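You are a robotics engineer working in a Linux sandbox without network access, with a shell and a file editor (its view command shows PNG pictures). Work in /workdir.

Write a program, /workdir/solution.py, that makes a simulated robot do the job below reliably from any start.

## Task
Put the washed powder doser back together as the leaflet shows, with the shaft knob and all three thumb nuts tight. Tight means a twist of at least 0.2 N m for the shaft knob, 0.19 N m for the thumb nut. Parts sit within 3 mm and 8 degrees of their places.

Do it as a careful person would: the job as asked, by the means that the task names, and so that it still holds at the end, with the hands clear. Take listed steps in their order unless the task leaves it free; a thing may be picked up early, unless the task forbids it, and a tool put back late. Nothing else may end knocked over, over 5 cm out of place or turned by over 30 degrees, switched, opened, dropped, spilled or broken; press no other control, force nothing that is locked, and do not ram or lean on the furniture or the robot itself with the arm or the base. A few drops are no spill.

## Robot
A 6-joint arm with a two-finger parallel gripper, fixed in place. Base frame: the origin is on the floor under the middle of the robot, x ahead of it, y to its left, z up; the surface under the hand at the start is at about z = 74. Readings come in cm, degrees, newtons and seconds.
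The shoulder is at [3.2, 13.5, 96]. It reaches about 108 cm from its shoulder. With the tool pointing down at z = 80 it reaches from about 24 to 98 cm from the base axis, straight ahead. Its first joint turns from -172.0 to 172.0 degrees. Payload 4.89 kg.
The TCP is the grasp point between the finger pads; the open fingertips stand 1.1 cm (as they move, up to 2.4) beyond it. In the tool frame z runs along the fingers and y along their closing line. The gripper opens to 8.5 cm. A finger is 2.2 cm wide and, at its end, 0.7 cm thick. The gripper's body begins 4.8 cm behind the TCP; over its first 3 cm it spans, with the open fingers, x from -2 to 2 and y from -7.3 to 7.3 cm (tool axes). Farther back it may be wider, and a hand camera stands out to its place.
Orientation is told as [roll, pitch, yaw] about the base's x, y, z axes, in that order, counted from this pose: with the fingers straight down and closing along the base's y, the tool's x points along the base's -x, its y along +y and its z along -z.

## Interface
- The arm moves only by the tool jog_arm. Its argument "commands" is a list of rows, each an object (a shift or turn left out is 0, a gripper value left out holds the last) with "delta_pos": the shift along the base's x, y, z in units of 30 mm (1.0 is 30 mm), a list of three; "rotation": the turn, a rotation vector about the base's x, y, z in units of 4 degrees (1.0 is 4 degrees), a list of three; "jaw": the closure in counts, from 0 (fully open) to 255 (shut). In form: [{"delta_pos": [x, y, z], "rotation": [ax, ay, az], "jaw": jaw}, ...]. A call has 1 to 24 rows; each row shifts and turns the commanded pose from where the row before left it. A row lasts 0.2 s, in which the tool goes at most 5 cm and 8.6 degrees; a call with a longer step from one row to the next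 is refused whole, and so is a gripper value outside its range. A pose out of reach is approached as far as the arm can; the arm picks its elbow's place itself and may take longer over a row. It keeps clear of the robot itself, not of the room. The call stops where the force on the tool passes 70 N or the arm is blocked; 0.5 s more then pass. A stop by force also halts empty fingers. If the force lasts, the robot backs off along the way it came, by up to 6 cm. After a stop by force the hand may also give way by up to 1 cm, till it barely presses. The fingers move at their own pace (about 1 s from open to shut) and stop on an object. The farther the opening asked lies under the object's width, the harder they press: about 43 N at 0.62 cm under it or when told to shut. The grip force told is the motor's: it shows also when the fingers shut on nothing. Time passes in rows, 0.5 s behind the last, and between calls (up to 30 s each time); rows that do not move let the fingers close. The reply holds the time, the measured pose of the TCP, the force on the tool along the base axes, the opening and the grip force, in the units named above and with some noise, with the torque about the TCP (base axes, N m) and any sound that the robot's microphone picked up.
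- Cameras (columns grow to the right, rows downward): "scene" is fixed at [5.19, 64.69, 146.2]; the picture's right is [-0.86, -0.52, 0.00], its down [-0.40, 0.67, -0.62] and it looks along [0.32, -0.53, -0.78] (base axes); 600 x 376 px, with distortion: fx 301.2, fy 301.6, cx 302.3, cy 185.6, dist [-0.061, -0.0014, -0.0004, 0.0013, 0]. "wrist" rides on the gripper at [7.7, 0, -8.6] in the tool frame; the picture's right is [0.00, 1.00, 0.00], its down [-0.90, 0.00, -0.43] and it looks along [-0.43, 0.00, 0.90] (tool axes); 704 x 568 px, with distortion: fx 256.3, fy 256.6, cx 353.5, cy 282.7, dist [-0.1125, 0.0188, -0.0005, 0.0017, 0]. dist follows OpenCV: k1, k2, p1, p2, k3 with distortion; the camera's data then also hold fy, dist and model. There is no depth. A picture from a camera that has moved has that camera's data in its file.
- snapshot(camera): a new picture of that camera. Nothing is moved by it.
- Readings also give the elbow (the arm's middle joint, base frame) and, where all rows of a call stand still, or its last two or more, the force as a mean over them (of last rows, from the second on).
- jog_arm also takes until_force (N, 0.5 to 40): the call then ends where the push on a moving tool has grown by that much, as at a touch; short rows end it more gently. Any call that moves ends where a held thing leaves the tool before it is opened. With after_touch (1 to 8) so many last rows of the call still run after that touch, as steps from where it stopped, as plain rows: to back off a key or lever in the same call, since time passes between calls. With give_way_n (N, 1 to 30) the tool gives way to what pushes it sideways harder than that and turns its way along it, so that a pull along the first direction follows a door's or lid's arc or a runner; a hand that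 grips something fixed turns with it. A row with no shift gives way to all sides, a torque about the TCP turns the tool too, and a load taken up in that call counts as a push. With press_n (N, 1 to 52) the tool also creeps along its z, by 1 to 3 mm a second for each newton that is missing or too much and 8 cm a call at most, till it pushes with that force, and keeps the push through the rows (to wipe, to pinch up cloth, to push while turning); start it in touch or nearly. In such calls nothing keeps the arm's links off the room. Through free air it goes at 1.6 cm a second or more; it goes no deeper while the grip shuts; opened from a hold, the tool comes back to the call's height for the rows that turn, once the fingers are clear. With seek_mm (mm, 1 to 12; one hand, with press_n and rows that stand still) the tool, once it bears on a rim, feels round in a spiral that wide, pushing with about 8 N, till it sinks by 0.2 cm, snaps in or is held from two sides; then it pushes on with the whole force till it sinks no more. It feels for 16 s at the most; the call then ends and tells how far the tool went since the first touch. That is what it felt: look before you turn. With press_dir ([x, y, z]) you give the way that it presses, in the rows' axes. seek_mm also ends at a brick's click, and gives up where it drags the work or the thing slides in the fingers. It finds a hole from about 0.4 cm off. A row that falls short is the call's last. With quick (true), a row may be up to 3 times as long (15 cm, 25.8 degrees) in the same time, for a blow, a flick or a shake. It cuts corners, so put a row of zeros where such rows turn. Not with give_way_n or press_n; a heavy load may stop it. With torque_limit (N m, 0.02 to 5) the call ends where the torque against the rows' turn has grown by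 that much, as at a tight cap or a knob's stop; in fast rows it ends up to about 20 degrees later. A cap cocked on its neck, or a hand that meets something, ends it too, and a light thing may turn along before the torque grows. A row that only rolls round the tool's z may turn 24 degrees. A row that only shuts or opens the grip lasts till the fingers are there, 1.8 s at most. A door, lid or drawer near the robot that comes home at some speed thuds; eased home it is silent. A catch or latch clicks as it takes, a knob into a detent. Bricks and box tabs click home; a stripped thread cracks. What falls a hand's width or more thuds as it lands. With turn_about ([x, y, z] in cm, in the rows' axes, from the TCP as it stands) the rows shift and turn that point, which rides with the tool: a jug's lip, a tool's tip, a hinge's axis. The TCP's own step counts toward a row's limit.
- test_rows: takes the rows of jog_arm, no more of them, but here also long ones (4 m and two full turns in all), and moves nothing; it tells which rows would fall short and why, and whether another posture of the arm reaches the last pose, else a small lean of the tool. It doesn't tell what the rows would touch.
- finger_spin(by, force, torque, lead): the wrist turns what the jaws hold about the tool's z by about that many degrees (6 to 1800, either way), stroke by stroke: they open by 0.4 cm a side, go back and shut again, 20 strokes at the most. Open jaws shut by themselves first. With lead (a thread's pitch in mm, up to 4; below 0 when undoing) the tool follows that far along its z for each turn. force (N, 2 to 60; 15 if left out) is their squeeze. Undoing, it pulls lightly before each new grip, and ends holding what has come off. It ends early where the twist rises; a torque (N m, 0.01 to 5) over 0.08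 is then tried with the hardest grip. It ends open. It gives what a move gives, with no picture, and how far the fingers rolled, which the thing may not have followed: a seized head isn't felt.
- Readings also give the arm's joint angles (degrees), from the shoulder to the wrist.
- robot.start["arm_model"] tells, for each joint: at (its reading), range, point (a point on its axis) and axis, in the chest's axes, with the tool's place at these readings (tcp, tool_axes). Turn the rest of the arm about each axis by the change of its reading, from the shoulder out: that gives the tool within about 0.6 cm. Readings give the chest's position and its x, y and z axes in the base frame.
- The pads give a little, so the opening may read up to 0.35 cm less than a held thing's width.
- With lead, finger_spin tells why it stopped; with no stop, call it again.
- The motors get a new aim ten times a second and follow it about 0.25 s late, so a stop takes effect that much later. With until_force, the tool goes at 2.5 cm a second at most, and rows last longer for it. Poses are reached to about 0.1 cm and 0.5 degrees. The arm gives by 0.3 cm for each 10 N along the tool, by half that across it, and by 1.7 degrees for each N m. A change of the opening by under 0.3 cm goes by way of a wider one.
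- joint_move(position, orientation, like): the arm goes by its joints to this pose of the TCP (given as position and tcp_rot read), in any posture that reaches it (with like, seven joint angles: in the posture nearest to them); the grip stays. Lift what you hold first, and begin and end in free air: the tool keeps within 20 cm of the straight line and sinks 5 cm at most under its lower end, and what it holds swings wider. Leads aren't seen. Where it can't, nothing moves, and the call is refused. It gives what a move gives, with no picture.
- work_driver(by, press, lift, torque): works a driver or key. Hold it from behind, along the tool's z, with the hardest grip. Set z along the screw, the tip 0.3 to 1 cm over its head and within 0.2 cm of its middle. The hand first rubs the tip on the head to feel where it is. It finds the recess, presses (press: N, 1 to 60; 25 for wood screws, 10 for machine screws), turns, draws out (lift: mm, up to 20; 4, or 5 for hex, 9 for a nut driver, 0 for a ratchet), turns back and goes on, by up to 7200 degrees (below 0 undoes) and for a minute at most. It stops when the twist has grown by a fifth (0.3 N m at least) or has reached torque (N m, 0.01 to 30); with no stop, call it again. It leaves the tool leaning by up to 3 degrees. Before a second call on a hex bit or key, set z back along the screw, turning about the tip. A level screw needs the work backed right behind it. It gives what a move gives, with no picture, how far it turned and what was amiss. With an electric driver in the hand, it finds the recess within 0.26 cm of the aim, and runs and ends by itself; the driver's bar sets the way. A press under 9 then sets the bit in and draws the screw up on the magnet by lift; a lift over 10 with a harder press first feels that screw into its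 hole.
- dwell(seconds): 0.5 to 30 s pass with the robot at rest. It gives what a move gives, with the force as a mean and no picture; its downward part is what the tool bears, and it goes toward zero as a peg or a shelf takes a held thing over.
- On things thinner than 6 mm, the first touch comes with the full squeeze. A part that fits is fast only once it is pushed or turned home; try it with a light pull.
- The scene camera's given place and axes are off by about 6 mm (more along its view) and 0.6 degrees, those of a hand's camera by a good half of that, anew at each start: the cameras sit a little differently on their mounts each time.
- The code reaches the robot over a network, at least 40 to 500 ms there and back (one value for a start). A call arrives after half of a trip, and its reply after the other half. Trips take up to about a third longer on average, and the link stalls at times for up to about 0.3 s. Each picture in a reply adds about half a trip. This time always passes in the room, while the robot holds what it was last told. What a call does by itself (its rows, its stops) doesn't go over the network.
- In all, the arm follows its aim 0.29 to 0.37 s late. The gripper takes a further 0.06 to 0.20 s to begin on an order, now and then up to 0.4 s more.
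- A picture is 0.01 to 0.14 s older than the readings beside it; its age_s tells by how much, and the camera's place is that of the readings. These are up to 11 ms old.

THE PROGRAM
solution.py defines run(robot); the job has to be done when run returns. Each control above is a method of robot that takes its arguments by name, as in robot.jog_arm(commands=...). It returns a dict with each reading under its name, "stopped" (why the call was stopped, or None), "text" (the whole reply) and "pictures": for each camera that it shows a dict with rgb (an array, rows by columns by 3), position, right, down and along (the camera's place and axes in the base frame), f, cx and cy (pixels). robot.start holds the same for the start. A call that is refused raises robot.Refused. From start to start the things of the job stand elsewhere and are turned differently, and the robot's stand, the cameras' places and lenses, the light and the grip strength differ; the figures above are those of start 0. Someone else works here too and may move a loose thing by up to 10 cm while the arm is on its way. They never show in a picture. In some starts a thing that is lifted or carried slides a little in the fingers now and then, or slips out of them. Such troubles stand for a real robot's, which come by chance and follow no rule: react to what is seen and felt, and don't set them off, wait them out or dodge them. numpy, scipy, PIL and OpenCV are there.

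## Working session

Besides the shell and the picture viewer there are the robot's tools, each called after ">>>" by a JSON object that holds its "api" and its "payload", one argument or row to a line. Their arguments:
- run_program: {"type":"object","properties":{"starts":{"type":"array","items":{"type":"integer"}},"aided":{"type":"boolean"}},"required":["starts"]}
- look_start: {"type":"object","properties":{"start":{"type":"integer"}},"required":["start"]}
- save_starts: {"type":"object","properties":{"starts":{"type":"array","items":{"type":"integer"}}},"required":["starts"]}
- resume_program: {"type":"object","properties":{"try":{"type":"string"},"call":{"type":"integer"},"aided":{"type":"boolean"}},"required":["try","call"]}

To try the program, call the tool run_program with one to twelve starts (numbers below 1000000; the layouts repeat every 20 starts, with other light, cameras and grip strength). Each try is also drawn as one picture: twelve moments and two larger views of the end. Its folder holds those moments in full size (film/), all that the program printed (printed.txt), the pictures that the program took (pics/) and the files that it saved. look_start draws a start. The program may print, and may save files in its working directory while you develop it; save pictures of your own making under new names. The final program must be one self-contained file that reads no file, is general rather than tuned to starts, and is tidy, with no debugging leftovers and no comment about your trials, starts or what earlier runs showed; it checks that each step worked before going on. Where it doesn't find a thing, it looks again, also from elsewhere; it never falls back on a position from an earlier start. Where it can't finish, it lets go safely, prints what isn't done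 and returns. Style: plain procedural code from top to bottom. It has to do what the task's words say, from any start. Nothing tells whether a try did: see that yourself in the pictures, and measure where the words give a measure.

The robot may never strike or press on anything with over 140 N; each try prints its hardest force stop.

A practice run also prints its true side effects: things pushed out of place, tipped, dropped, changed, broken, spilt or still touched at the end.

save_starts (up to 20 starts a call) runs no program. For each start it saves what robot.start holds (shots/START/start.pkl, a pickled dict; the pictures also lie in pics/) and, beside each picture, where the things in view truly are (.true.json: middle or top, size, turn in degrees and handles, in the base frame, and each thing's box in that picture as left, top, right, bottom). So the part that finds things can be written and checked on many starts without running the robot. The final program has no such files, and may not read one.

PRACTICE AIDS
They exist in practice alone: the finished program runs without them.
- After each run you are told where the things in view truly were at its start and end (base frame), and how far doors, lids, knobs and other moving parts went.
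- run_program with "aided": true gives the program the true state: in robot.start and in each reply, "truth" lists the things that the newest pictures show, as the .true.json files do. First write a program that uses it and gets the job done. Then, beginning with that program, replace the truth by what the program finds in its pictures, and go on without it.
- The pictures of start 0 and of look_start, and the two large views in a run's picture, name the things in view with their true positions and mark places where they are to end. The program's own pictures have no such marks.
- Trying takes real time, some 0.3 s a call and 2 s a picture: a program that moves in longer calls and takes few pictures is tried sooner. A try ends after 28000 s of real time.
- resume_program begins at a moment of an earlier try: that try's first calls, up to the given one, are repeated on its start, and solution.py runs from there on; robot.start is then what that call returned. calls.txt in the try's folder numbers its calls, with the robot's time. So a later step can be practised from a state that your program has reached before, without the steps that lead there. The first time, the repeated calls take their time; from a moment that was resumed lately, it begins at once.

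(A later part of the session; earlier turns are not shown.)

```bash
cd /workdir; cat src/b_pic.py src/c_fit.py
```

```text
# ---------------------------------------------------------------- pictures

def make_view(picture, width=None):
    """A picture with what is needed to measure in it; width is the opening, for the wrist camera."""
    view = SimpleNamespace(
        image=np.array(picture["rgb"][:480], np.uint8), width=width, on_wrist=width is not None, maps={},
        origin=np.array(picture["position"], float),
        axes=Rotation.from_matrix(np.c_[picture["right"], picture["down"], picture["along"]]).as_matrix(),
        focal=np.array([picture["f"], picture.get("fy", picture["f"])]),
        centre=np.array([picture["cx"], picture["cy"]]),
        dist=np.array(picture.get("dist", [0] * 5), float))
    if view.on_wrist:
        R = view.axes @ (turn([0, -CAMERA_SLANT, 0]) @ about_z(90)).T
        view.tool = view.origin - R @ CAMERA_IN_TOOL, R
    view.free = free_of_gripper(view)
    view.colour = balanced(view)
    return view


def camera_pose(view, mount=None):
    if not view.on_wrist:
        return view.origin, view.axes
    mount = S.mount if mount is None else mount
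    return view.origin + view.axes @ mount[:3], view.axes @ turn(mount[3:])


def project(view, points, mount=None):
    """Pixels of points; those that the lens can't see come out far off the picture."""
    origin, axes = camera_pose(view, mount)
    q = (points - origin) @ axes
    depth = np.maximum(q[..., 2], 1e-3)
    x, y = q[..., 0] / depth, q[..., 1] / depth
    k1, k2, p1, p2, k3 = view.dist
    r2 = np.minimum(x * x + y * y, 5.0)
    gain = 1 + r2 * (k1 + r2 * (k2 + r2 * k3))
    u = x * gain + 2 * p1 * x * y + p2 * (r2 + 2 * x * x)
    v = y * gain + 2 * p2 * x * y + p1 * (r2 + 2 * y * y)
    return np.clip(np.stack([u, v], -1) * view.focal + view.centre, -5000, 5000)


def on_plane(view, pixels, z):
    """Where the rays through these pixels meet the level z."""
    K = np.array([[view.focal[0], 0, view.centre[0]], [0, view.focal[1], view.centre[1]], [0, 0, 1]])
    flat = cv2.undistortPointsIter(np.array(pixels, float).reshape(-1, 1, 2), K, view.dist, None, None,
                                   (cv2.TERM_CRITERIA_COUNT, 25, 0)).reshape(-1, 2)
    origin, axes = camera_pose(view)
    rays = np.c_[flat, np.ones(len(flat))] @ axes.T
    return origin + rays * ((z - origin[2]) / np.minimum(rays[:, 2:], -1e-3))


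def sample(image, pixels, how=cv2.INTER_LINEAR):
    grid = pixels.reshape(-1, 1, 2) if pixels.ndim == 2 else pixels
    values = cv2.remap(image, grid.astype(np.float32), None, how)
    return values.reshape(pixels.shape[:-1] + image.shape[2:]).astype(np.float32)


def sees(view, pixels):
    return sample(view.free, pixels) > 252 if len(pixels) else np.zeros(0, bool)


def free_of_gripper(view):
    """255 where the picture shows the room, 0 where it shows the gripper."""
    free = np.full(view.image.shape[:2], 255, np.uint8)
    if view.on_wrist:
        half, tip = view.width / 2, tip_depth(view.width)
        pad = box_corners((-1.1, 1.1), (half - 0.05, half + 0.8), (tip - 4, tip))
        back = box_corners((-1.35, 1.35), (half + 0.4, half + 1.5), (tip - 4, tip - 1.3))
        link = np.r_[box_corners((-2, 2), (half, half + 3.1), (tip - 5.6, tip - 3.7)),
                     box_corners((-2, 2), (0.6, 7.0), (-8.0, -7.0))]
        palm = box_corners((-3.1, 3.1), (0, 4), (-8.0, -6.2))
        for corners in (pad, back, link, palm):
            for side in (1, -1):
                pixels = project(view, place(view.tool, corners * [1, side, 1]))
                cv2.fillConvexPoly(free, cv2.convexHull(pixels.astype(np.int32)), 0)
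    free[[0, -1]] = free[:, [0, -1]] = 0
    margin = 7 if S.calibrated or not view.on_wrist else 27
    return cv2.erode(free, np.ones((margin, margin), np.uint8))


def greenness(colour):
    return (colour[..., 1] - (colour[..., 0] + colour[..., 2]) / 2) / (colour.sum(-1) + 30)


def balanced(view):
    """The picture scaled so that the green table has its usual colour."""
    smooth = cv2.GaussianBlur(view.image.astype(np.float32), (0, 0), 0.7)
    some = smooth[::4, ::4][view.free[::4, ::4] > 0]
    green = greenness(some)
    table = some[(green > 0.035) & (green < 0.16) & (some[:, 1] > 35)]
    gain = np.array([92, 120, 96]) / np.median(table, 0) if len(table) > 200 else 1
    return np.clip(smooth * np.float32(gain) + 0.5, 0, 255).astype(np.uint8)


def plan_grid(middle, half, step):
    """The x, y of a square of cells around middle, as an array of rows by columns by 2."""
    line = np.arange(-half, half + step / 2, step)
    return np.stack(np.meshgrid(middle[0] + line, middle[1] + line), -1)


def plan_view(view, grid, z):
    """The picture laid onto the level z: its colours, and where it shows that level."""
    pixels = project(view, np.dstack([grid, np.full(grid.shape[:2], z)]))
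    return sample(view.colour, pixels), sees(view, pixels)


def ramp(values, low, high):
    return np.clip((values - low) / (high - low), 0, 1).astype(np.float32)


def spread(image, kernel):
    return cv2.filter2D(image.astype(np.float32), -1, kernel.astype(np.float32), borderType=cv2.BORDER_CONSTANT)


def mean_under(values, seen, kernel):
    """The mean of the seen values under a stencil, and the share of the stencil that was seen."""
    share = spread(seen, kernel / kernel.sum())
    return spread(values * seen, kernel / kernel.sum()) / np.maximum(share, 0.05), share


def table_colour(colour):
    green = greenness(colour)
    return (ramp(green, 0.025, 0.05) * ramp(green, 0.2, 0.15) * ramp(colour[..., 1], 20, 40)
            * (colour[..., 1] > 1.05 * colour[..., 0]))


def pale_colour(colour):
    return ramp(greenness(colour), 0.05, 0.025) * ramp(colour.min(-1), 70, 100)


def spot_doser(view, middle, half):
    """The best match for the doser's pale plate on the green table: its score and rough pose."""
    step = 0.5
    grid = plan_grid(middle, half, step)
    colour, seen = plan_view(view, grid, TABLE + 4)
    pale, table, light = pale_colour(colour), table_colour(colour), np.log(colour.sum(-1) + 30)
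    stencil = plan_grid((0, 0), 19, step)
    radius = np.linalg.norm(stencil, axis=-1)
    inner, _ = mean_under(light, seen, (radius > 5) & (radius < 7))
    outer, _ = mean_under(light, seen, (radius > 7.6) & (radius < 8.5))
    best = 0, None
    for yaw in range(0, 180, 5):
        u, v = np.moveaxis(np.abs(stencil @ about_z(yaw)[:2, :2]), -1, 0)
        outside = np.maximum(u - 8.5, v - 12.5)
        plate, share = mean_under(pale, seen, outside < -0.3)
        border, _ = mean_under(table, seen, (outside > 0.3) & (outside < 2.5))
        score = plate ** 2 * border * ramp(share, 0.3, 0.9) * (0.5 + 0.5 * ramp(inner - outer, 0, 0.15))
        cell = np.unravel_index(score.argmax(), score.shape)
        if score[cell] > best[0]:
            best = float(score[cell]), level_pose(*grid[cell], TABLE, yaw)
    return best


# ---------------------------------------------------------------- shapes, and fitting them to pictures

# Colour mixes that are high on a thing and low beside it; ANY takes every change of colour.
ANY, LIGHT, DARK, PALE = (0, 0, 0), (0.6, 0.6, 0.6), (-0.6, -0.6, -0.6), (0.9, -0.2, 0.9)
BLUE, RED, YELLOW, GREEN = (-0.6, -0.5, 1.1), (1.1, -0.7, -0.3), (1.0, 0.1, -1.1), (-1.4, 1.2, -0.2)


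def wall_edges(points, normals, low, high, mix):
    """The top and foot of an upright wall, in rows: a point, the normals of its two faces, the colour mix."""
    ones = np.ones((len(points), 1))
    return np.r_[np.c_[points, high * ones, normals, 0 * ones, ones * UP, ones * mix],
                 np.c_[points, low * ones, normals, 0 * ones, -ones * UP, ones * mix]]


def circle(radius, low, high, mix, at=(0, 0), hole=False):
    angles = np.linspace(0, 2 * np.pi, int(16 + 11 * radius), endpoint=False)
    normals = np.c_[np.cos(angles), np.sin(angles)]
    return wall_edges(at + radius * normals, -normals if hole else normals, low, high, mix)


def polygon(corners, low, high, mix, hole=False, gap=0.5):
    corners, rows = np.array(corners, float), []
    sides = np.roll(corners, -1, 0) - corners
    normals = unit(sides[:, ::-1] * [1, -1]) * (-1 if hole else 1)
    for corner, side, normal, before in zip(corners, sides, normals, np.roll(normals, 1, 0)):
        count = max(2, int(np.linalg.norm(side) / gap))
        steps = (np.arange(count)[:, None] + 1) / (count + 1)
        rows.append(wall_edges(corner + steps * side, np.tile(normal, (count, 1)), low, high, mix))
        if not hole:
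            rows += [np.r_[corner, z, normal, 0, before, 0, mix] for z in np.arange(low + gap, high - gap / 2, gap)]
    return np.vstack(rows)


def rectangle(half_x, half_y):
    return [(half_x, -half_y), (half_x, half_y), (-half_x, half_y), (-half_x, -half_y)]


def six_round(radius, first=0):
    return [radius * about_z(first + 60 * k)[:2, 0] for k in range(6)]


def star(low, high):
    angles = np.linspace(0, 2 * np.pi, 48, endpoint=False)
    points = (1.5 + 0.14 * np.cos(6 * angles))[:, None] * np.c_[np.cos(angles), np.sin(angles)]
    along = unit(np.roll(points, -1, 0) - np.roll(points, 1, 0))
    return wall_edges(points, np.c_[along[:, 1], -along[:, 0]], low, high, DARK)


def marking(corners, at, R, mix):
    """A flat figure on a face, in rows: a point, the face's normal, the way out of the figure, the colour mix."""
    points, out, face, mixes = np.split(polygon(corners, 0, 0, mix, gap=0.25), 4, axis=1)
    return np.c_[place((at, R), points), face @ R.T, out @ R.T, mixes][face[:, 2] > 0]


def shape(*outlines, posts=(), marks=(), pieces=()):
    """posts are round columns (x, y, radius, foot, top); pieces are convex bodies (corners, colour mix)."""
    edges, marks = (np.vstack([np.empty((0, 12)), *rows]) for rows in (outlines, marks))
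    return SimpleNamespace(edges=edges, posts=posts, marks=marks, pieces=pieces)


def rim(radius, count=36):
    angles = np.linspace(0, 2 * np.pi, count, endpoint=False)
    return radius * np.c_[np.cos(angles), np.sin(angles)]


def drum(*profile, at=(0, 0)):
    """The corners of a round piece, given as (radius, height) pairs."""
    return np.vstack([np.c_[at + rim(radius), np.full(36, z)] for radius, z in profile])


def round_marks(radius, height, mix):
    """A round figure on the foot and on the top of a part."""
    corners = rim(radius, int(6 + 9 * radius))
    return [marking(corners, z * UP, turn([roll, 0, 0]), mix) for z, roll in ((0, 180), (height, 0))]


POCKETS = six_round(4.8)
WIPER_POST, BRIDGE_POSTS, HOPPER_SEAT = (-4.0, 10.0), ((4.8, 10.0), (4.8, -10.0)), (4.8, 0.0)
WIPER_HOLE = -3.05
BRIDGE_RIM = [(11.6, -1.4), (11.6, 1.4), (10.8, 2.2), (-10.8, 2.2),
              (-11.6, 1.4), (-11.6, -1.4), (-10.8, -2.2), (10.8, -2.2)]

SHAPES = {
    "doser": shape(polygon(rectangle(8.5, 12.5), 3.9, 3.9, PALE), circle(7.37, 4.5, 4.5, LIGHT),
                   posts=[(*WIPER_POST, 1.0, 5.5, 10), *[(*at, 0.8, 5.5, 11) for at in BRIDGE_POSTS]]),
    "white disc": shape(circle(7.2, 0.05, 0.97, PALE), *[circle(1.645, 0.1, 0.9, PALE, at, True) for at in POCKETS]),
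    "blue disc": shape(circle(7.2, 0.1, 0.75, BLUE), *[circle(1.645, 0.2, 0.7, BLUE, at, True) for at in POCKETS]),
    "ring": shape(circle(1.6, 0.12, 1.17, RED), circle(0.94, 1.17, 1.17, RED, hole=True)),
    "sleeve": shape(circle(1.6, 4.57, 4.57, LIGHT), circle(1.37, 4.57, 4.57, LIGHT, hole=True)),
    "knob": shape(star(1.0, 2.05)),
    "nut": shape(circle(1.2, 0.44, 1.57, YELLOW)),
    "wiper": shape(polygon(rectangle(4.35, 1.1), 0, 1.2, GREEN, gap=0.25), marks=[
        marking(six_round(0.8, 30), (WIPER_HOLE, 0, 1.2), np.eye(3), DARK),
        marking(six_round(0.8, 30), (WIPER_HOLE, 0, 0), turn([180, 0, 0]), DARK),
        *[marking(rectangle(1.8, 0.6), (2.2, 0.15 * side, -0.6), turn([-90 * side, 0, 0]), DARK) for side in (1, -1)]]),
    "bridge": shape(polygon(BRIDGE_RIM, 0.95, 0.95, PALE), circle(1.67, 0.8, 0.95, PALE, hole=True),
                    *[circle(0.47, 0.9, 0.9, PALE, (x, 0), True) for x in (-10, 10)]),
    "hopper": shape(circle(4.6, 11.3, 11.3, PALE), circle(4.28, 11.3, 11.3, LIGHT, hole=True)),
    "screen": shape(circle(4.2, 0.43, 0.5, PALE)),
    "lid": shape(circle(4.7, 0.72, 0.98, YELLOW)),
}

# The parts as they look from any side.
WHOLES = {
    **SHAPES,
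    "sleeve": shape(pieces=[(drum((1.6, 0), (1.6, 4.6)), ANY)],
                    marks=round_marks(1.6, 4.6, LIGHT) + round_marks(1.37, 4.6, DARK)),
    "ring": shape(pieces=[(drum((1.6, 0.03), (1.6, 1.17)), RED)]),
    "nut": shape(pieces=[(drum((1.21, 0.46), (1.21, 1.6)), YELLOW), (drum((0.87, 0), (0.87, 0.5)), YELLOW)],
                 marks=round_marks(0.5, 1.6, DARK)),
    "knob": shape(pieces=[(drum((1.4, 0), (1.4, 0.8)), ANY), (drum((1.36, 0.8), (1.36, 2.1)), DARK),
                          *[(drum((0.4, 0.95), (0.4, 2.05), at=at), DARK) for at in six_round(1.24)]],
                  marks=round_marks(1.44, 2.2, LIGHT)[:1]),
    "hopper": shape(pieces=[(drum((1.6, 0), (1.6, 2.9)), ANY), (drum((2.05, 2.7), (2.05, 3.2)), ANY),
                            (drum((1.56, 3.2), (4.45, 7.1), (4.45, 11)), ANY), (drum((4.6, 10.9), (4.6, 11.2)), ANY)],
                    marks=round_marks(4.28, 11.3, DARK)[1:]),
}


def silhouette(view, pieces, pose, mount):
    """Points on the common outline of convex pieces, in rows: the point, the way along the outline, the colour mix."""
    hulls, rows = [], []
    for corners, mix in pieces:
        pixels = project(view, place(pose, corners), mount)
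        order = cv2.convexHull(pixels.astype(np.float32), returnPoints=False)[:, 0]
        loop = np.r_[order, order[0]]
        lengths = np.r_[0, np.cumsum(np.linalg.norm(np.diff(pixels[loop], axis=0), axis=1))]
        steps = np.arange(1, lengths[-1] - 1, max(3, lengths[-1] / 80))
        here, ahead = (np.stack([np.interp(steps + k, lengths, line) for line in corners[loop].T], 1) for k in (-1, 1))
        rows.append(np.c_[(here + ahead) / 2, unit(ahead - here), np.tile(mix, (len(steps), 1))])
        hulls.append(pixels[loop])
    rows = np.vstack(rows)
    pixels, outer = project(view, place(pose, rows[:, :3]), mount), np.ones(len(rows), bool)
    for hull in hulls:
        inward = unit(np.diff(hull, axis=0))[:, ::-1] * [-1, 1]
        outer &= (pixels @ inward.T - (hull[:-1] * inward).sum(1)).min(1) < 0.5
    return rows[outer]


def visible_edges(view, form, pose, mount):
    """The points of the shape's silhouette in its own frame, with their pixels, normals and colour mixes."""
    eye = place(invert(pose), camera_pose(view, mount)[0])
    points, first, second, _ = np.split(form.edges, 4, axis=1)
    grazing = ((eye - points) * first).sum(1) * ((eye - points) * second).sum(1) < 0
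    facing = (unit(eye - form.marks[:, :3]) * form.marks[:, 3:6]).sum(1) > 0.55
    points, first, second, mix = np.split(np.r_[form.edges[grazing], form.marks[facing]], 4, axis=1)
    normal, along = first + second, unit(np.cross(first, second))
    normal[grazing.sum():] = second[grazing.sum():]
    for x, y, radius, low, high in form.posts:
        toward = eye[:2] - (x, y)
        for side in (1, -1):
            out = about_z(heading(toward) + side * np.degrees(np.arccos(min(1, radius / apart(eye, (x, y))))))[:, 0]
            line = np.array([(x, y, z) + radius * out for z in np.arange(low, high, 0.15)])
            points, normal = np.r_[points, line], np.r_[normal, 0 * line + out]
            along, mix = np.r_[along, 0 * line + UP], np.r_[mix, 0 * line]
    if form.pieces:
        line, way, mixes = np.split(silhouette(view, form.pieces, pose, mount), 3, axis=1)
        points, normal = np.r_[points, line], np.r_[normal, unit(np.cross(way, line - eye))]
        along, mix = np.r_[along, way], np.r_[mix, mixes]
    pixels = project(view, place(pose, points), mount)
    way = project(view, place(pose, points + 0.02 * along), mount) - pixels
    across = unit(np.c_[way[:, 1], -way[:, 0]])
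    opening = project(view, place(pose, points + 0.02 * normal), mount) - pixels
    across *= np.where((across * opening).sum(1, keepdims=True) < 0, -1, 1)
    seen = sees(view, pixels)
    return points[seen], pixels[seen], across[seen], mix[seen]


def edge_offsets(view, pixels, across, mix, reach):
    """How far along each normal the best edge lies, in pixels, and how strong it is."""
    steps = np.arange(-reach - 1, reach + 1.01, 0.5)
    line = pixels[:, None] + steps[None, :, None] * across[:, None]
    side = 0.7 * np.c_[across[:, 1], -across[:, 0]][:, None]
    colour = (sample(view.image, line + side, cv2.INTER_CUBIC) + sample(view.image, line - side, cv2.INTER_CUBIC)) / 2
    drop = colour[:, :-2] - colour[:, 2:]
    strength = np.where(mix.any(1)[:, None], (drop * mix[:, None]).sum(2), np.linalg.norm(drop, axis=2))
    before, here, after = strength[:, :-2], strength[:, 1:-1], strength[:, 2:]
    peaks = np.where((here >= before) & (here > after), here, 0)
    best = np.arange(len(pixels)), (peaks * np.exp(-0.5 * (steps[2:-2] / reach) ** 2)).argmax(1)
    bend = np.minimum(before[best] - 2 * here[best] + after[best], -1e-6)
    return steps[2:-2][best[1]] + np.clip(0.25 * (before[best] - after[best]) / bend, -0.3, 0.3), peaks[best]


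def nudged(pose, change):
    return pose[0] + change[:3], turn(change[3:6]) @ pose[1]


ON_TABLE, FREE = (1, 1, 0, 0, 0, 10), (1, 1, 1, 10, 10, 10)


def fit(views, form, pose, slack=ON_TABLE, reaches=(5, 3, 2, 1.5), mount_slack=(0,) * 6):
    """Moves the pose (and the camera on its mount) till the shape's edges lie on those in the pictures.

    slack is how far each of the three shifts and three turns may be off. Returns the pose, the mount,
    the share of the edge points in view that found their edge, and their number.
    """
    sigma = np.r_[slack, mount_slack, 0.3].astype(float)
    state, loose = np.zeros(13), np.flatnonzero(sigma)

    def misses(x):
        now, mount = nudged(pose, x), S.mount + x[6:12]
        return np.concatenate([((project(view, place(now, points), mount) - goals) * across).sum(1) + x[12]
                               for view, points, goals, across in pairs])

    for reach in reaches:
        pairs, weights = [], []
        for view in views:
            points, pixels, across, mix = visible_edges(view, form, nudged(pose, state), S.mount + state[6:12])
            if len(points):
                offsets, strength = edge_offsets(view, pixels, across, mix, reach)
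                pairs.append((view, points, pixels + offsets[:, None] * across, across))
                weights.append(ramp(strength, 3, 12))
        if not pairs:
            return pose, S.mount, 0.0, 0
        weights = np.concatenate(weights)
        miss = misses(state)
        slopes = np.stack([(misses(state + 1e-3 * np.eye(13)[k]) - miss) / 1e-3 for k in loose], 1)
        change = np.zeros(len(loose))
        for scale in reach * np.array([1, 0.6, 0.4, 0.3, 0.25, 0.25]):
            trust = weights / (1 + ((miss + slopes @ change) / scale) ** 2) ** 2
            normal = slopes.T @ (slopes * trust[:, None]) + np.diag(sigma[loose] ** -2.0)
            change = -np.linalg.solve(normal, slopes.T @ (trust * miss) + state[loose] / sigma[loose] ** 2)
        state[loose] += change
    support = float(np.mean(weights * (np.abs(misses(state)) < 0.8)))
    return nudged(pose, state), S.mount + state[6:12], support, len(weights)
```

```bash
cd /workdir; cat src/d_find.py tmp/dbg.py tmp/t11.py tmp/lg.sh tmp/tr.sh; ls runs | tail -20
```

```text
# ---------------------------------------------------------------- finding the parts

def hue_band(low, high, least):
    def measure(colour):
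        hue, saturation, value = np.moveaxis(cv2.cvtColor(colour, cv2.COLOR_RGB2HSV), -1, 0)
        inside = np.abs(wrap(hue - (low + high) / 2)) < (high - low) / 2
        return inside * ramp(saturation, least - 0.1, least + 0.1) * ramp(value, 30, 50)
    return measure


def black_colour(colour):
    return ramp(colour.max(-1), 55, 35)


def holder_colour(colour):
    return ramp(colour.max(-1), 110, 90) * ramp(greenness(colour), 0.045, 0.025)


def plain_colour(colour):
    high, low = colour.max(-1), colour.min(-1)
    return ramp(greenness(colour), 0.058, 0.04) * ramp((high - low) / (high + 30), 0.45, 0.3)


def bright_line(colour):
    light = np.log(colour[..., 0] + colour[..., 2] + 30)
    return ramp(light - cv2.GaussianBlur(light, (0, 0), 2.5), 0, 0.15)


COLOURS = {"table": table_colour, "pale": pale_colour, "black": black_colour, "holder": holder_colour,
           "plain": plain_colour, "line": bright_line, "blue": hue_band(195, 235, 0.25),
           "red": hue_band(-20, 20, 0.45), "yellow": hue_band(30, 65, 0.38), "green": hue_band(122, 160, 0.5)}

COUNTS = {"lid": 1, "blue disc": 1, "white disc": 1, "screen": 1, "bridge": 1, "wiper": 1,
          "ring": 1, "nut": 3, "sleeve": 6, "hopper": 1, "knob": 1}
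SIDES = {"white disc": 6, "blue disc": 6, "knob": 6, "bridge": 2, "wiper": 1}

# The room that a part takes on the table: all within FEET of its CORES.
FEET = {"lid": 4.7, "blue disc": 7.2, "white disc": 7.2, "screen": 4.2, "bridge": 2.2, "wiper": 0.8,
        "ring": 1.6, "nut": 1.2, "sleeve": 1.6, "hopper": 1.8, "knob": 1.5}
CORES = {**{kind: [(0, 0, 0)] for kind in FEET}, "bridge": [(x, 0, 0) for x in range(-9, 10)],
         "wiper": [(x, 0, 0) for x in range(-3, 4)]}

# For each round part: its colour, and the height and radii of a ring that has this colour all round.
RINGS = {"lid": ("yellow", 0.95, 2.5, 4.5), "blue disc": ("blue", 0.8, 6.5, 7.1),
         "white disc": ("pale", 1.0, 6.5, 7.1), "hopper": ("line", 11.55, 4.3, 4.7),
         "screen": ("pale", 0.3, 2.0, 4.1), "ring": ("red", 1.2, 1.0, 1.55), "nut": ("yellow", 1.5, 0.5, 1.15),
         "sleeve": ("line", 4.6, 1.38, 1.62), "knob": ("black", 2.0, 0.5, 1.35)}


def restricted(view, z, inside):
    """The part of the view that shows the points of the level z for which inside is above 0."""
    rows, columns = view.free.shape
    pixels = 8.0 * np.stack(np.meshgrid(range(columns // 8 + 2), range(rows // 8 + 2)), -1)
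    depth = inside(on_plane(view, pixels, z)).reshape(pixels.shape[:2])
    free = view.free * (cv2.warpAffine(depth, 8.0 * np.eye(2, 3), (columns, rows)) > 0)
    return SimpleNamespace(**{**vars(view), "free": free})


def off_plate(points):
    return (np.abs(place(invert(S.base), points)[:, :2]) - (8.6, 12.6)).max(1)


def on_table(points):
    """How far inside the table's outline these points are."""
    return -(points[..., :2] @ S.outline[:, :2].T + S.outline[:, 2]).max(-1)


def table_view(view):
    """The view without what the doser's plate hides."""
    return restricted(restricted(view, TABLE + 3.1, off_plate), TABLE + 3.9, off_plate)


def masked(view, points, margin):
    """The view without the places where it shows these points, each grown by this margin."""
    free, sizes = view.free.copy(), 1 + margin * view.focal[0] / np.linalg.norm(points - view.origin, axis=1)
    for (x, y), size in zip(project(view, points), sizes):
        cv2.circle(free, (round(x), round(y)), int(size), 0, -1)
    return SimpleNamespace(**{**vars(view), "free": free})


def colour_map(view, colour):
    """0 to 255 for how much each pixel has this colour."""
    if colour not in view.maps:
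        view.maps[colour] = (255 * COLOURS[colour](view.colour.astype(np.float32))).astype(np.uint8)
    return view.maps[colour]


def fused(views, grid, z, colour):
    """How much each cell of the level z has this colour, over all views, and where any of them shows it."""
    coarse = grid[0, 0] + 8 * (grid[:len(grid) // 8 + 2, :len(grid) // 8 + 2] - grid[0, 0])
    points = np.dstack([coarse, np.full(coarse.shape[:2], z)])
    total = weight = 0
    for view in views:
        nearness = (30 / np.linalg.norm(points - view.origin, axis=-1)) ** 3
        fine = cv2.warpAffine(np.dstack([project(view, points), nearness]).astype(np.float32),
                              8.0 * np.eye(2, 3), grid.shape[:2])
        share = sees(view, fine[..., :2]) * fine[..., 2]
        total, weight = total + sample(colour_map(view, colour), fine[..., :2]) * share, weight + share
    return total / np.maximum(255 * weight, 1e-6), weight > 0


def peaks_of(score, grid, least, spacing, most=12):
    score, found = score.copy(), []
    while len(found) < most and score.max() > least:
        cell = np.unravel_index(score.argmax(), score.shape)
        found.append((float(score[cell]), cell))
        score[np.linalg.norm(grid - grid[cell], axis=-1) < spacing] = 0
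    return found


def on_green(views, grid, radius):
    """Near 1 where a thing of this radius would be surrounded by the table."""
    step = grid[0, 1, 0] - grid[0, 0, 0]
    table, seen = fused(views, grid, TABLE, "table")
    far = np.linalg.norm(plan_grid((0, 0), radius + 4, step), axis=-1)
    return ramp(mean_under(table, seen, (far > radius + 0.5) & (far < radius + 4))[0], 0.2, 0.4)


def spot_round(kind, views, middle, half):
    colour, height, inner, outer = RINGS[kind]
    step, least = (0.15, 0.15 if kind == "hopper" else 0.3) if colour == "line" else (0.25, 0.5)
    grid = plan_grid(middle, half, step)
    values, seen = fused(views, grid, TABLE + height, colour)
    stencil = plan_grid((0, 0), step * round((outer + 1.6) / step), step)
    far, sector = np.linalg.norm(stencil, axis=-1), np.degrees(np.arctan2(stencil[..., 1], stencil[..., 0])) // 60
    band = (far >= inner) & (far <= outer)
    sixths = np.sort([mean_under(values, seen, band & (sector == k))[0] for k in range(-3, 3)], axis=0)
    beside, _ = mean_under(values, seen, (far > outer + 0.5) & (far < outer + 1.5))
    score = (sixths[:3].mean(0) - beside) * on_green(views, grid, outer)
    return [(value, level_pose(*grid[cell], TABLE)) for value, cell in peaks_of(score, grid, least, outer)]


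def spot_bridge(views, middle, half):
    grid, stencil = plan_grid(middle, half, 0.5), plan_grid((0, 0), 13.5, 0.5)
    values, seen = fused(views, grid, TABLE + 1, "pale")
    scores = []
    for yaw in range(0, 180, 4):
        u, v = np.moveaxis(np.abs(stencil @ about_z(yaw)[:2, :2]), -1, 0)
        outside = np.maximum(u - 11.6, v - 2.2)
        inside, share = mean_under(values, seen, outside < 0)
        beside, _ = mean_under(values, seen, (outside > 0.2) & (outside < 1.4))
        scores.append((inside - beside) * ramp(share, 0.1, 0.6))
    score, turned = np.max(scores, 0) * on_green(views, grid, 6), np.argmax(scores, 0)
    return [(value, level_pose(*grid[cell], TABLE, 4 * turned[cell]))
            for value, cell in peaks_of(score, grid, 0.4, 8, 3)]


def spot_wiper(views, middle, half):
    grid = plan_grid(middle, half, 0.25)
    values, _ = fused(views, grid, TABLE + 2.2, "green")
    score = 3 * cv2.GaussianBlur(values, (0, 0), 8) * on_green(views, grid, 4)
    found = []
    for value, cell in peaks_of(score, grid, 0.25, 8, 3):
        near = (np.linalg.norm(grid - grid[cell], axis=-1) < 8) & (values > 0.2)
        _, axes = np.linalg.eigh(np.cov(grid[near].T, aweights=values[near]))
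        ends = np.percentile(grid[near] @ axes, [3, 97], axis=0)
        found.append((value, level_pose(*(axes @ ends.mean(0)), TABLE, heading(axes[:, 1]))))
    return found


def spot(kind, views, middle, half):
    """Rough places where a part of this kind seems to stand, the likeliest first, each with its score."""
    if kind in RINGS:
        return spot_round(kind, views, middle, half)
    return (spot_bridge if kind == "bridge" else spot_wiper)(views, middle, half)


def showing(views, point, most):
    """The nearest of the views that show this point."""
    shown = [view for view in views if sees(view, project(view, point[None]))[0]]
    return sorted(shown, key=lambda view: np.linalg.norm(view.origin - point))[:most]


def table_slack(kind):
    return {"wiper": FREE, "hopper": (1, 1, 0.5, 0, 0, 0)}.get(kind, ON_TABLE)


def measure(kind, views, rough):
    """The exact pose of a part that was spotted, and the support that the pictures give it."""
    views, guesses = showing(views, rough[0] + UP, 4), [rough]
    if SIDES.get(kind) == 6:
        guesses = [compose(rough, level_pose(0, 0, 0, yaw)) for yaw in (0, 15, 30, 45)]
    if kind == "wiper":
        lies = [((0, 0, 1.0), (0, -13, 0)), ((0, 0, 1.6), (0, 0, 0)), ((0, 0.6, 1.3), (90, 0, 0)),
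                ((0, -0.6, 1.3), (-90, 0, 0))]
        guesses = [compose(compose(rough, level_pose(0, 0, 0, yaw)), (np.array(at), turn(roll)))
                   for yaw in (0, 180) for at, roll in lies]
    fits = [fit(views, SHAPES[kind], guess, table_slack(kind), (8, 5, 3, 2, 1.5)) for guess in guesses]
    pose, _, support, _ = max(fits, key=lambda result: result[2])
    return pose, support


def overlap(kind, pose, other):
    """Whether a part in this pose would stand inside the other."""
    core, others = place(pose, CORES[kind]), place(other.pose, CORES[other.kind])
    return np.linalg.norm(core[:, None, :2] - others[:, :2], axis=-1).min() < FEET[kind] + FEET[other.kind] - 0.5


def find_parts(views, middle, half):
    """Adds the parts that are still missed, and that these views show, to the loose ones."""
    views = [table_view(view) for view in views]
    for kind in COUNTS:
        for _, rough in spot(kind, views, middle, half) if missed(kind) else ():
            if missed(kind) and not any(overlap(kind, rough, part) for part in S.loose):
                pose, support = measure(kind, views, rough)
                if support > 0.5 and not any(overlap(kind, pose, part) for part in S.loose):
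                    S.loose.append(SimpleNamespace(kind=kind, pose=pose, slack=table_slack(kind)))


def missed(kind):
    return COUNTS[kind] - sum(part.kind == kind for part in S.loose + S.fitted + [S.held] if part)




# ---- development hooks
import pickle, base64, traceback, os
np.set_printoptions(suppress=True, linewidth=200)
CALLS = [0]; SHOTS = []; LAST = [""]; TRUTH = []
def log(*a):
    LAST[0] = " ".join(map(str, a))
    with open("log.txt", "a") as f: f.write(f"[{CALLS[0]} t{S.reply['time_s']:.0f} p{len(SHOTS)}] " + LAST[0].replace("\n", " | ") + "\n")
def state():
    return {k: v for k, v in vars(S).items() if k not in ("robot", "reply", "p", "R", "width", "force", "joints")}
def checkpoint():
    pickle.dump(state(), open(f"state_{CALLS[0]}.pkl", "wb")); log("CHECKPOINT", len(S.fitted))
class Spy:
    def __init__(self, robot): self.r = robot; self.start = robot.start; self.Refused = robot.Refused
    def __getattr__(self, name):
        def call(**kw):
            reply = getattr(self.r, name)(**kw); CALLS[0] += 1
            if reply.get('truth'): TRUTH[:] = reply['truth']
            if name == "snapshot":
                for cam, pic in reply["pictures"].items():
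                    SHOTS.append(dict(cam=cam, pic={**pic, "rgb": cv2.imencode(".png", pic["rgb"])[1]}, width=S.width, call=CALLS[0], truth=reply.get("truth"),
                        held=getattr(S.held, "kind", None), grip=getattr(getattr(S, "grip", None), "pose", None), loose=[(q.kind, q.pose) for q in S.loose], fitted=[(q.kind, q.pose) for q in S.fitted], mount=S.mount, p=S.p, R=S.R))
                    pickle.dump(SHOTS[-1], open(f"shot_{len(SHOTS):03d}.pkl", "wb")); SHOTS[-1] = None
            with open("trace.txt", "a") as f:
                f.write(f"{CALLS[0]} {name} {len(kw.get('commands', []))} { {k: v for k, v in kw.items() if k != 'commands'} } " + reply["text"].replace("\n", " | ") + "\n")
            return reply
        return call
MAIN = [run]
def run(robot):
    try: MAIN[0](Spy(robot))
    except Exception:
        log("EXC", traceback.format_exc()); print(traceback.format_exc()[-400:])
exec(open('/workdir/tmp/dev.py').read())
for i in map(int,sys.argv[1:]):
    vars(S).update(pickle.load(open(f'tmp/S{i}.pkl','rb'))); S.held=None; upgrade()
    s=f'start {i}'
    for kind in ORDER:
        t0=time.time(); seat=seat_of(kind)
        for rep in range(4):
            parts=[p for p in S.loose if p.kind==kind]; best=(-np.inf,None,None)
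            for p in parts:
                if standing(p.pose) and best[0]<1: best=best_of([best,(*plan_grip(p,seat),p)])
            r,g,p=best
            if r<0:
                d=best_of((*plan_detour(p,seat),p) for p in parts)
                s+=f' | {kind} r{r:.2f} DETOUR {d[0]:.2f}'
                if d[0]-1>r:
                    _,g,pose,p=d
                    s+=f' lean {tilt_of(compose(p.pose,g.pose)[1]@FINGERS_DOWN):.0f}->{tilt_of(compose(pose,g.pose)[1]@FINGERS_DOWN):.0f} to {place(invert(S.base),pose[0]).round(0)} tilt {tilt_of(pose[1]):.0f} c{g.cost:.2f} {time.time()-t0:.1f}s'
                    p.pose=normalised(kind,pose); continue
            break
        if g is None: s+=f' {kind}:NONE'; p=parts[0]
        else:
            lean=tilt_of(g.pose[1]@FINGERS_DOWN); w=way_out(p)
            if r<0.8 or lean>1 or w.any() or tilt_of(seat[1])>0.1: s+=f' | {kind}: r{r:.2f} lean{lean:.0f} out{np.linalg.norm(w):.1f} seat{tilt_of(seat[1]):.1f} {time.time()-t0:.1f}s'
        p.pose=seat
        S.loose=without(S.loose,p); S.fitted.append(p)
    print(s,flush=True)
#!/bin/bash
# lg.sh run start from to : log lines ; tr for trace
awk -v a=$3 -v b=$4 '{n=substr($1,2)+0; if(n>=a&&n<=b)print}' /workdir/runs/$1_start$2/log.txt | grep -v -E "steady|CHECK| step | stroke " | cut -c1-${5:-150}
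#!/bin/bash
awk -v a=$3 -v b=$4 '{if($1>=a&&$1<=b)print}' /workdir/runs/$1_start$2/trace.txt | sed -e 's/joint angles.*chest axes[^|]*//' -e 's/time_s/t/; s/position/p/; s/tcp_rot/r/; s/ft_force/f/; s/wrist_torque/tq/; s/finger_force/ff/; s/mean force[^|]*|//' | cut -c1-260
013_start14
013_start16
013_start19
013_start3
013_start5
013_start6
014_start1
014_start13
014_start4
014_start7
015_start1
015_start10
015_start16
015_start5
016_start12
016_start17
016_start18
016_start2
016_start7
016_start8
```

```bash
cd /workdir; grep -h -i "reach" runs/016_start*/trace.txt | sed -e 's/joint angles.*chest axes[^|]*//' | cut -c1-420 | head; cat tmp/dev.py | head -60; grep -h -o -E "\| [A-Za-z][^|:]{25,}" runs/01[3-6]_start*/trace.txt | sed -E 's/[0-9.]+/N/g' | sort | uniq -c | sort -rn | head -30
```

```text
281 jog_arm 24 {} time_s: 745.2 | position: [46.7, -79.04, 91.56] | tcp_rot: [-1.4, 5.2, -19.7] | ft_force: [0.0, 0.2, -0.1] | wrist_torque: [0.01, 0.02, -0.03] | width: 4.45 | finger_force: 0.1 | 
282 jog_arm 10 {} time_s: 746.6 | position: [46.44, -78.96, 91.58] | tcp_rot: [-0.8, 4.9, -23.3] | ft_force: [0.5, -0.1, 0.1] | wrist_torque: [0.0, -0.01, 0.01] | width: 4.45 | finger_force: 0.1 | 
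285 jog_arm 24 {} time_s: 751.3 | position: [46.38, -78.84, 91.27] | tcp_rot: [-1.0, 5.4, -26.3] | ft_force: [-0.7, 0.3, 0.4] | wrist_torque: [0.01, 0.02, -0.03] | width: 3.06 | finger_force: 0.1 | 
287 jog_arm 24 {} time_s: 754.2 | position: [46.26, -78.86, 90.99] | tcp_rot: [-1.3, 5.7, -29.8] | ft_force: [-0.2, 0.3, -0.4] | wrist_torque: [-0.02, 0.02, -0.01] | width: 3.06 | finger_force: 0.1 | 
313 jog_arm 24 {} time_s: 856.7 | position: [46.68, -79.06, 91.48] | tcp_rot: [-1.4, 5.7, -16.8] | ft_force: [0.4, 0.3, 0.0] | wrist_torque: [-0.02, 0.01, -0.01] | width: 3.09 | finger_force: 0.0 | 
314 jog_arm 13 {} time_s: 858.1 | position: [46.39, -78.98, 91.35] | tcp_rot: [-1.0, 5.8, -20.0] | ft_force: [1.1, -0.2, 0.4] | wrist_torque: [0.01, 0.0, 0.0] | width: 3.09 | finger_force: 0.0 | 
316 jog_arm 24 {} time_s: 860.9 | position: [46.29, -78.84, 91.17] | tcp_rot: [-1.3, 6.2, -23.2] | ft_force: [-0.1, 0.5, 0.8] | wrist_torque: [-0.01, 0.02, -0.02] | width: 3.09 | finger_force: 0.2 | 
319 jog_arm 24 {} time_s: 865.2 | position: [46.12, -78.69, 90.86] | tcp_rot: [-1.4, 6.7, -26.2] | ft_force: [0.0, -0.9, -0.3] | wrist_torque: [0.04, -0.02, 0.0] | width: 3.09 | finger_force: 0.1 | 
346 jog_arm 24 {} time_s: 969.4 | position: [46.2, -79.02, 91.54] | tcp_rot: [-1.8, 6.4, -20.0] | ft_force: [0.6, 0.1, -0.1] | wrist_torque: [0.02, 0.01, -0.01] | width: 3.07 | finger_force: 0.0 | 
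347 jog_arm 13 {} time_s: 970.8 | position: [45.99, -78.93, 91.49] | tcp_rot: [-1.1, 6.1, -22.9] | ft_force: [-0.1, 0.3, 0.5] | wrist_torque: [-0.01, -0.02, -0.03] | width: 3.07 | finger_force: 0.1 | 
import sys, glob, pickle, json, types, time
import numpy as np, cv2
np.set_printoptions(suppress=True,precision=3,linewidth=200)
src=''.join(open(f).read() for f in sorted(glob.glob('/workdir/src/*.py')))
open('/workdir/tmp/cat.py','w').write(src)
exec(compile(src,'/workdir/tmp/cat.py','exec'))
S.mount=np.zeros(6); S.calibrated=False; S.held=None
def log(*a): print(*a)
def load(i): return pickle.load(open(f'/workdir/shots/{i}/start.pkl','rb'))
def truth(i):
    seen={}
    for c in ['scene','wrist']:
        for t in json.load(open(f'/workdir/shots/{i}/pics/000_{c}.true.json'))['things']: seen[(t['name'],tuple(t['centre']))]=t
    return list(seen.values())
def sheet(ims,cols,name='/workdir/tmp/v.png'):
    ims=[np.clip(i,0,255).astype(np.uint8) for i in ims]
    h=max(i.shape[0] for i in ims); w=max(i.shape[1] for i in ims)
    ims=[cv2.copyMakeBorder(i,0,h-i.shape[0],0,w-i.shape[1],cv2.BORDER_CONSTANT) for i in ims]
    while len(ims)%cols: ims.append(np.zeros_like(ims[0]))
    cv2.imwrite(name,np.vstack([np.hstack(ims[k:k+cols]) for k in range(0,len(ims),cols)])[:,:,::-1])
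S.pivot=np.array([6.,0,96])
def survey(i):
    f=sorted(glob.glob(f'/workdir/runs/*_start{i}/survey.pkl'))[-1]
    return pickle.load(open(f,'rb'))
def draw(v,items,s=1,crop=None):
    im=cv2.resize(np.clip(255*(v.image/255)**.8,0,255).astype(np.uint8),None,fx=s,fy=s,interpolation=cv2.INTER_CUBIC)
    for form,pose in items:
        for q in visible_edges(v,form,pose,S.mount)[1]: cv2.circle(im,tuple(((q+.5)*s*16-8).astype(int)),int(8*min(s,2)),(255,0,255),-1,cv2.LINE_AA,4)
    if crop is not None:
        x,y,h=crop; im=cv2.getRectSubPix(im,(int(2*h*s),int(2*h*s)),(float(x*s),float(y*s)))
    return im
CAL=pickle.load(open('/workdir/tmp/cal.pkl','rb'))
NAMES={'white dosing disc':'white disc','blue dosing disc':'blue disc','dosing sleeve':'sleeve','spacer ring':'ring','powder wiper':'wiper','hopper bridge':'bridge','steel hopper':'hopper','lump screen':'screen','hopper lid':'lid','shaft knob':'knob','thumb nut':'nut'}
def setup(i):
    base,out=survey(i)
    S.base,S.mount=CAL[i]; S.calibrated=True
    views=[make_view(o['pic'],o['r']['width']) for o in out]
    seen={}
    for o in out:
        for t in o['truth'] or []:
            if t['name'] in NAMES: seen[(t['name'],round(t['centre'][0]),round(t['centre'][1]))]=t
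    return views,list(seen.values())
def shot(run,k):
    d=pickle.load(open(glob.glob(f'/workdir/runs/{run}/shot_{k:03d}.pkl')[0],'rb'))
    S.mount=d['mount']; S.calibrated=True
    v=make_view({**d['pic'],'rgb':cv2.imdecode(d['pic']['rgb'],1)},d['width'] if d['cam']=='wrist' else None); v.d=d
    return v
def state(run,k=-1):
    f=sorted(glob.glob(f'/workdir/runs/{run}/state_*.pkl'),key=lambda f:int(f.split('_')[-1][:-4]))[k]
    vars(S).update(pickle.load(open(f,'rb')))
def upgrade():
    if hasattr(S,'fixtures'):
        f=S.fixtures; hold=(np.abs(f[:,2]-TABLE-np.round(f[:,2]-TABLE))>.05); S.holders=f[hold]; S.leaflet=f[~hold]; del S.fixtures
    S.tours=0
_state=state
def state(run,k=-1):
    if hasattr(S,'table'): del S.table
    _state(run,k)
    if hasattr(S,'table'): S.outline=ConvexHull(S.table.points).equations
_up=upgrade
   6813 | joints allow a turn about the tool's z of
     43 | out of reach, approached as far as the arm can
```

```bash
cd /workdir; grep -h -i "reach" runs/016_start18/trace.txt | head -2 | cut -c300-900; echo; sed -n 60,100p tmp/dev.py; grep -h -o -E "stopped[^|]*\|" runs/01[3-6]_start*/trace.txt | sed -E 's/[0-9.]+/N/g' | sort | uniq -c | sort -rn | head -30
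```

```text
ch, approached as far as the arm can: row 8 (row 8: joint 3 at its end (1 is at the shoulder); short by 0.3 cm and 3.0 degrees) | joints allow a turn about the tool's z of: [220.0, -120.0] | chest position: [0.0, 0.01, 96.0] | chest axes: [[1.0, 0.0, 0.0], [0.0, 1.0, 0.0], [0.0, 0.0, 1.0]]
h, approached as far as the arm can: row 1 (row 1: joint 3 at its end (1 is at the shoulder); short by 0.2 cm and 3.0 degrees) | joints allow a turn about the tool's z of: [220.0, -120.0] | chest position: [0.0, 0.01, 96.0] | chest axes: [[1.0, 0.0, 0.0], [0.0, 1.0, 0.0], [0.0, 0.0, 1.0]]

_up=upgrade
def upgrade():
    _up()
    if hasattr(S,'table'): S.outline=ConvexHull(S.table.points).equations
S.dice=np.random.default_rng(0); S.hitches=0
_up2=upgrade
def upgrade():
    _up2()
    if not hasattr(S,'table'): S.outline=ConvexHull(place(S.base,[(u,v,0) for u in (-32,38) for v in (-64,64)])[:,:2]).equations
```

```bash
cd /workdir; cp -r src old/src_4; cat runs/016_start12/trace.txt | sed -E 's/^[0-9]+ [a-z_]+ [0-9]+ \{[^}]*\} //' | tr '|' '\n' | sed -E 's/[-0-9.]+/N/g' | sort | uniq -c | sort -rn | head -40 | cut -c1-200
```

```text
    648 time_s: N 
    648  wrist_torque: [N, N, N] 
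    648  width: N 
    648  tcp_rot: [N, N, N] 
    648  position: [N, N, N] 
    648  joint angles: [N, N, N, N, N, N, N] 
    648  ft_force: [N, N, N] 
    648  finger_force: N 
    648  elbow: [N, N, N] 
    648  chest position: [N, N, N] 
    621  joints allow a turn about the tool's z of: [N, N] 
    612  chest axes: [[N, N, N], [N, N, N], [N, N, N]]
    375  mean force: [N, N, N] 
    179 taken
     36  chest axes: [[N, N, N], [N, N, N], [N, N, N]] 
     31  stopped in row N: the force on the tool changed by as much as was asked; the commanded pose now lies on the row's line, as far along as the tool got
      4  stopped in row N: the torque grew by the amount asked; the commanded pose is now the measured one
      1  stopped in row N: the held thing left the tool; the commanded pose is now the measured one
```

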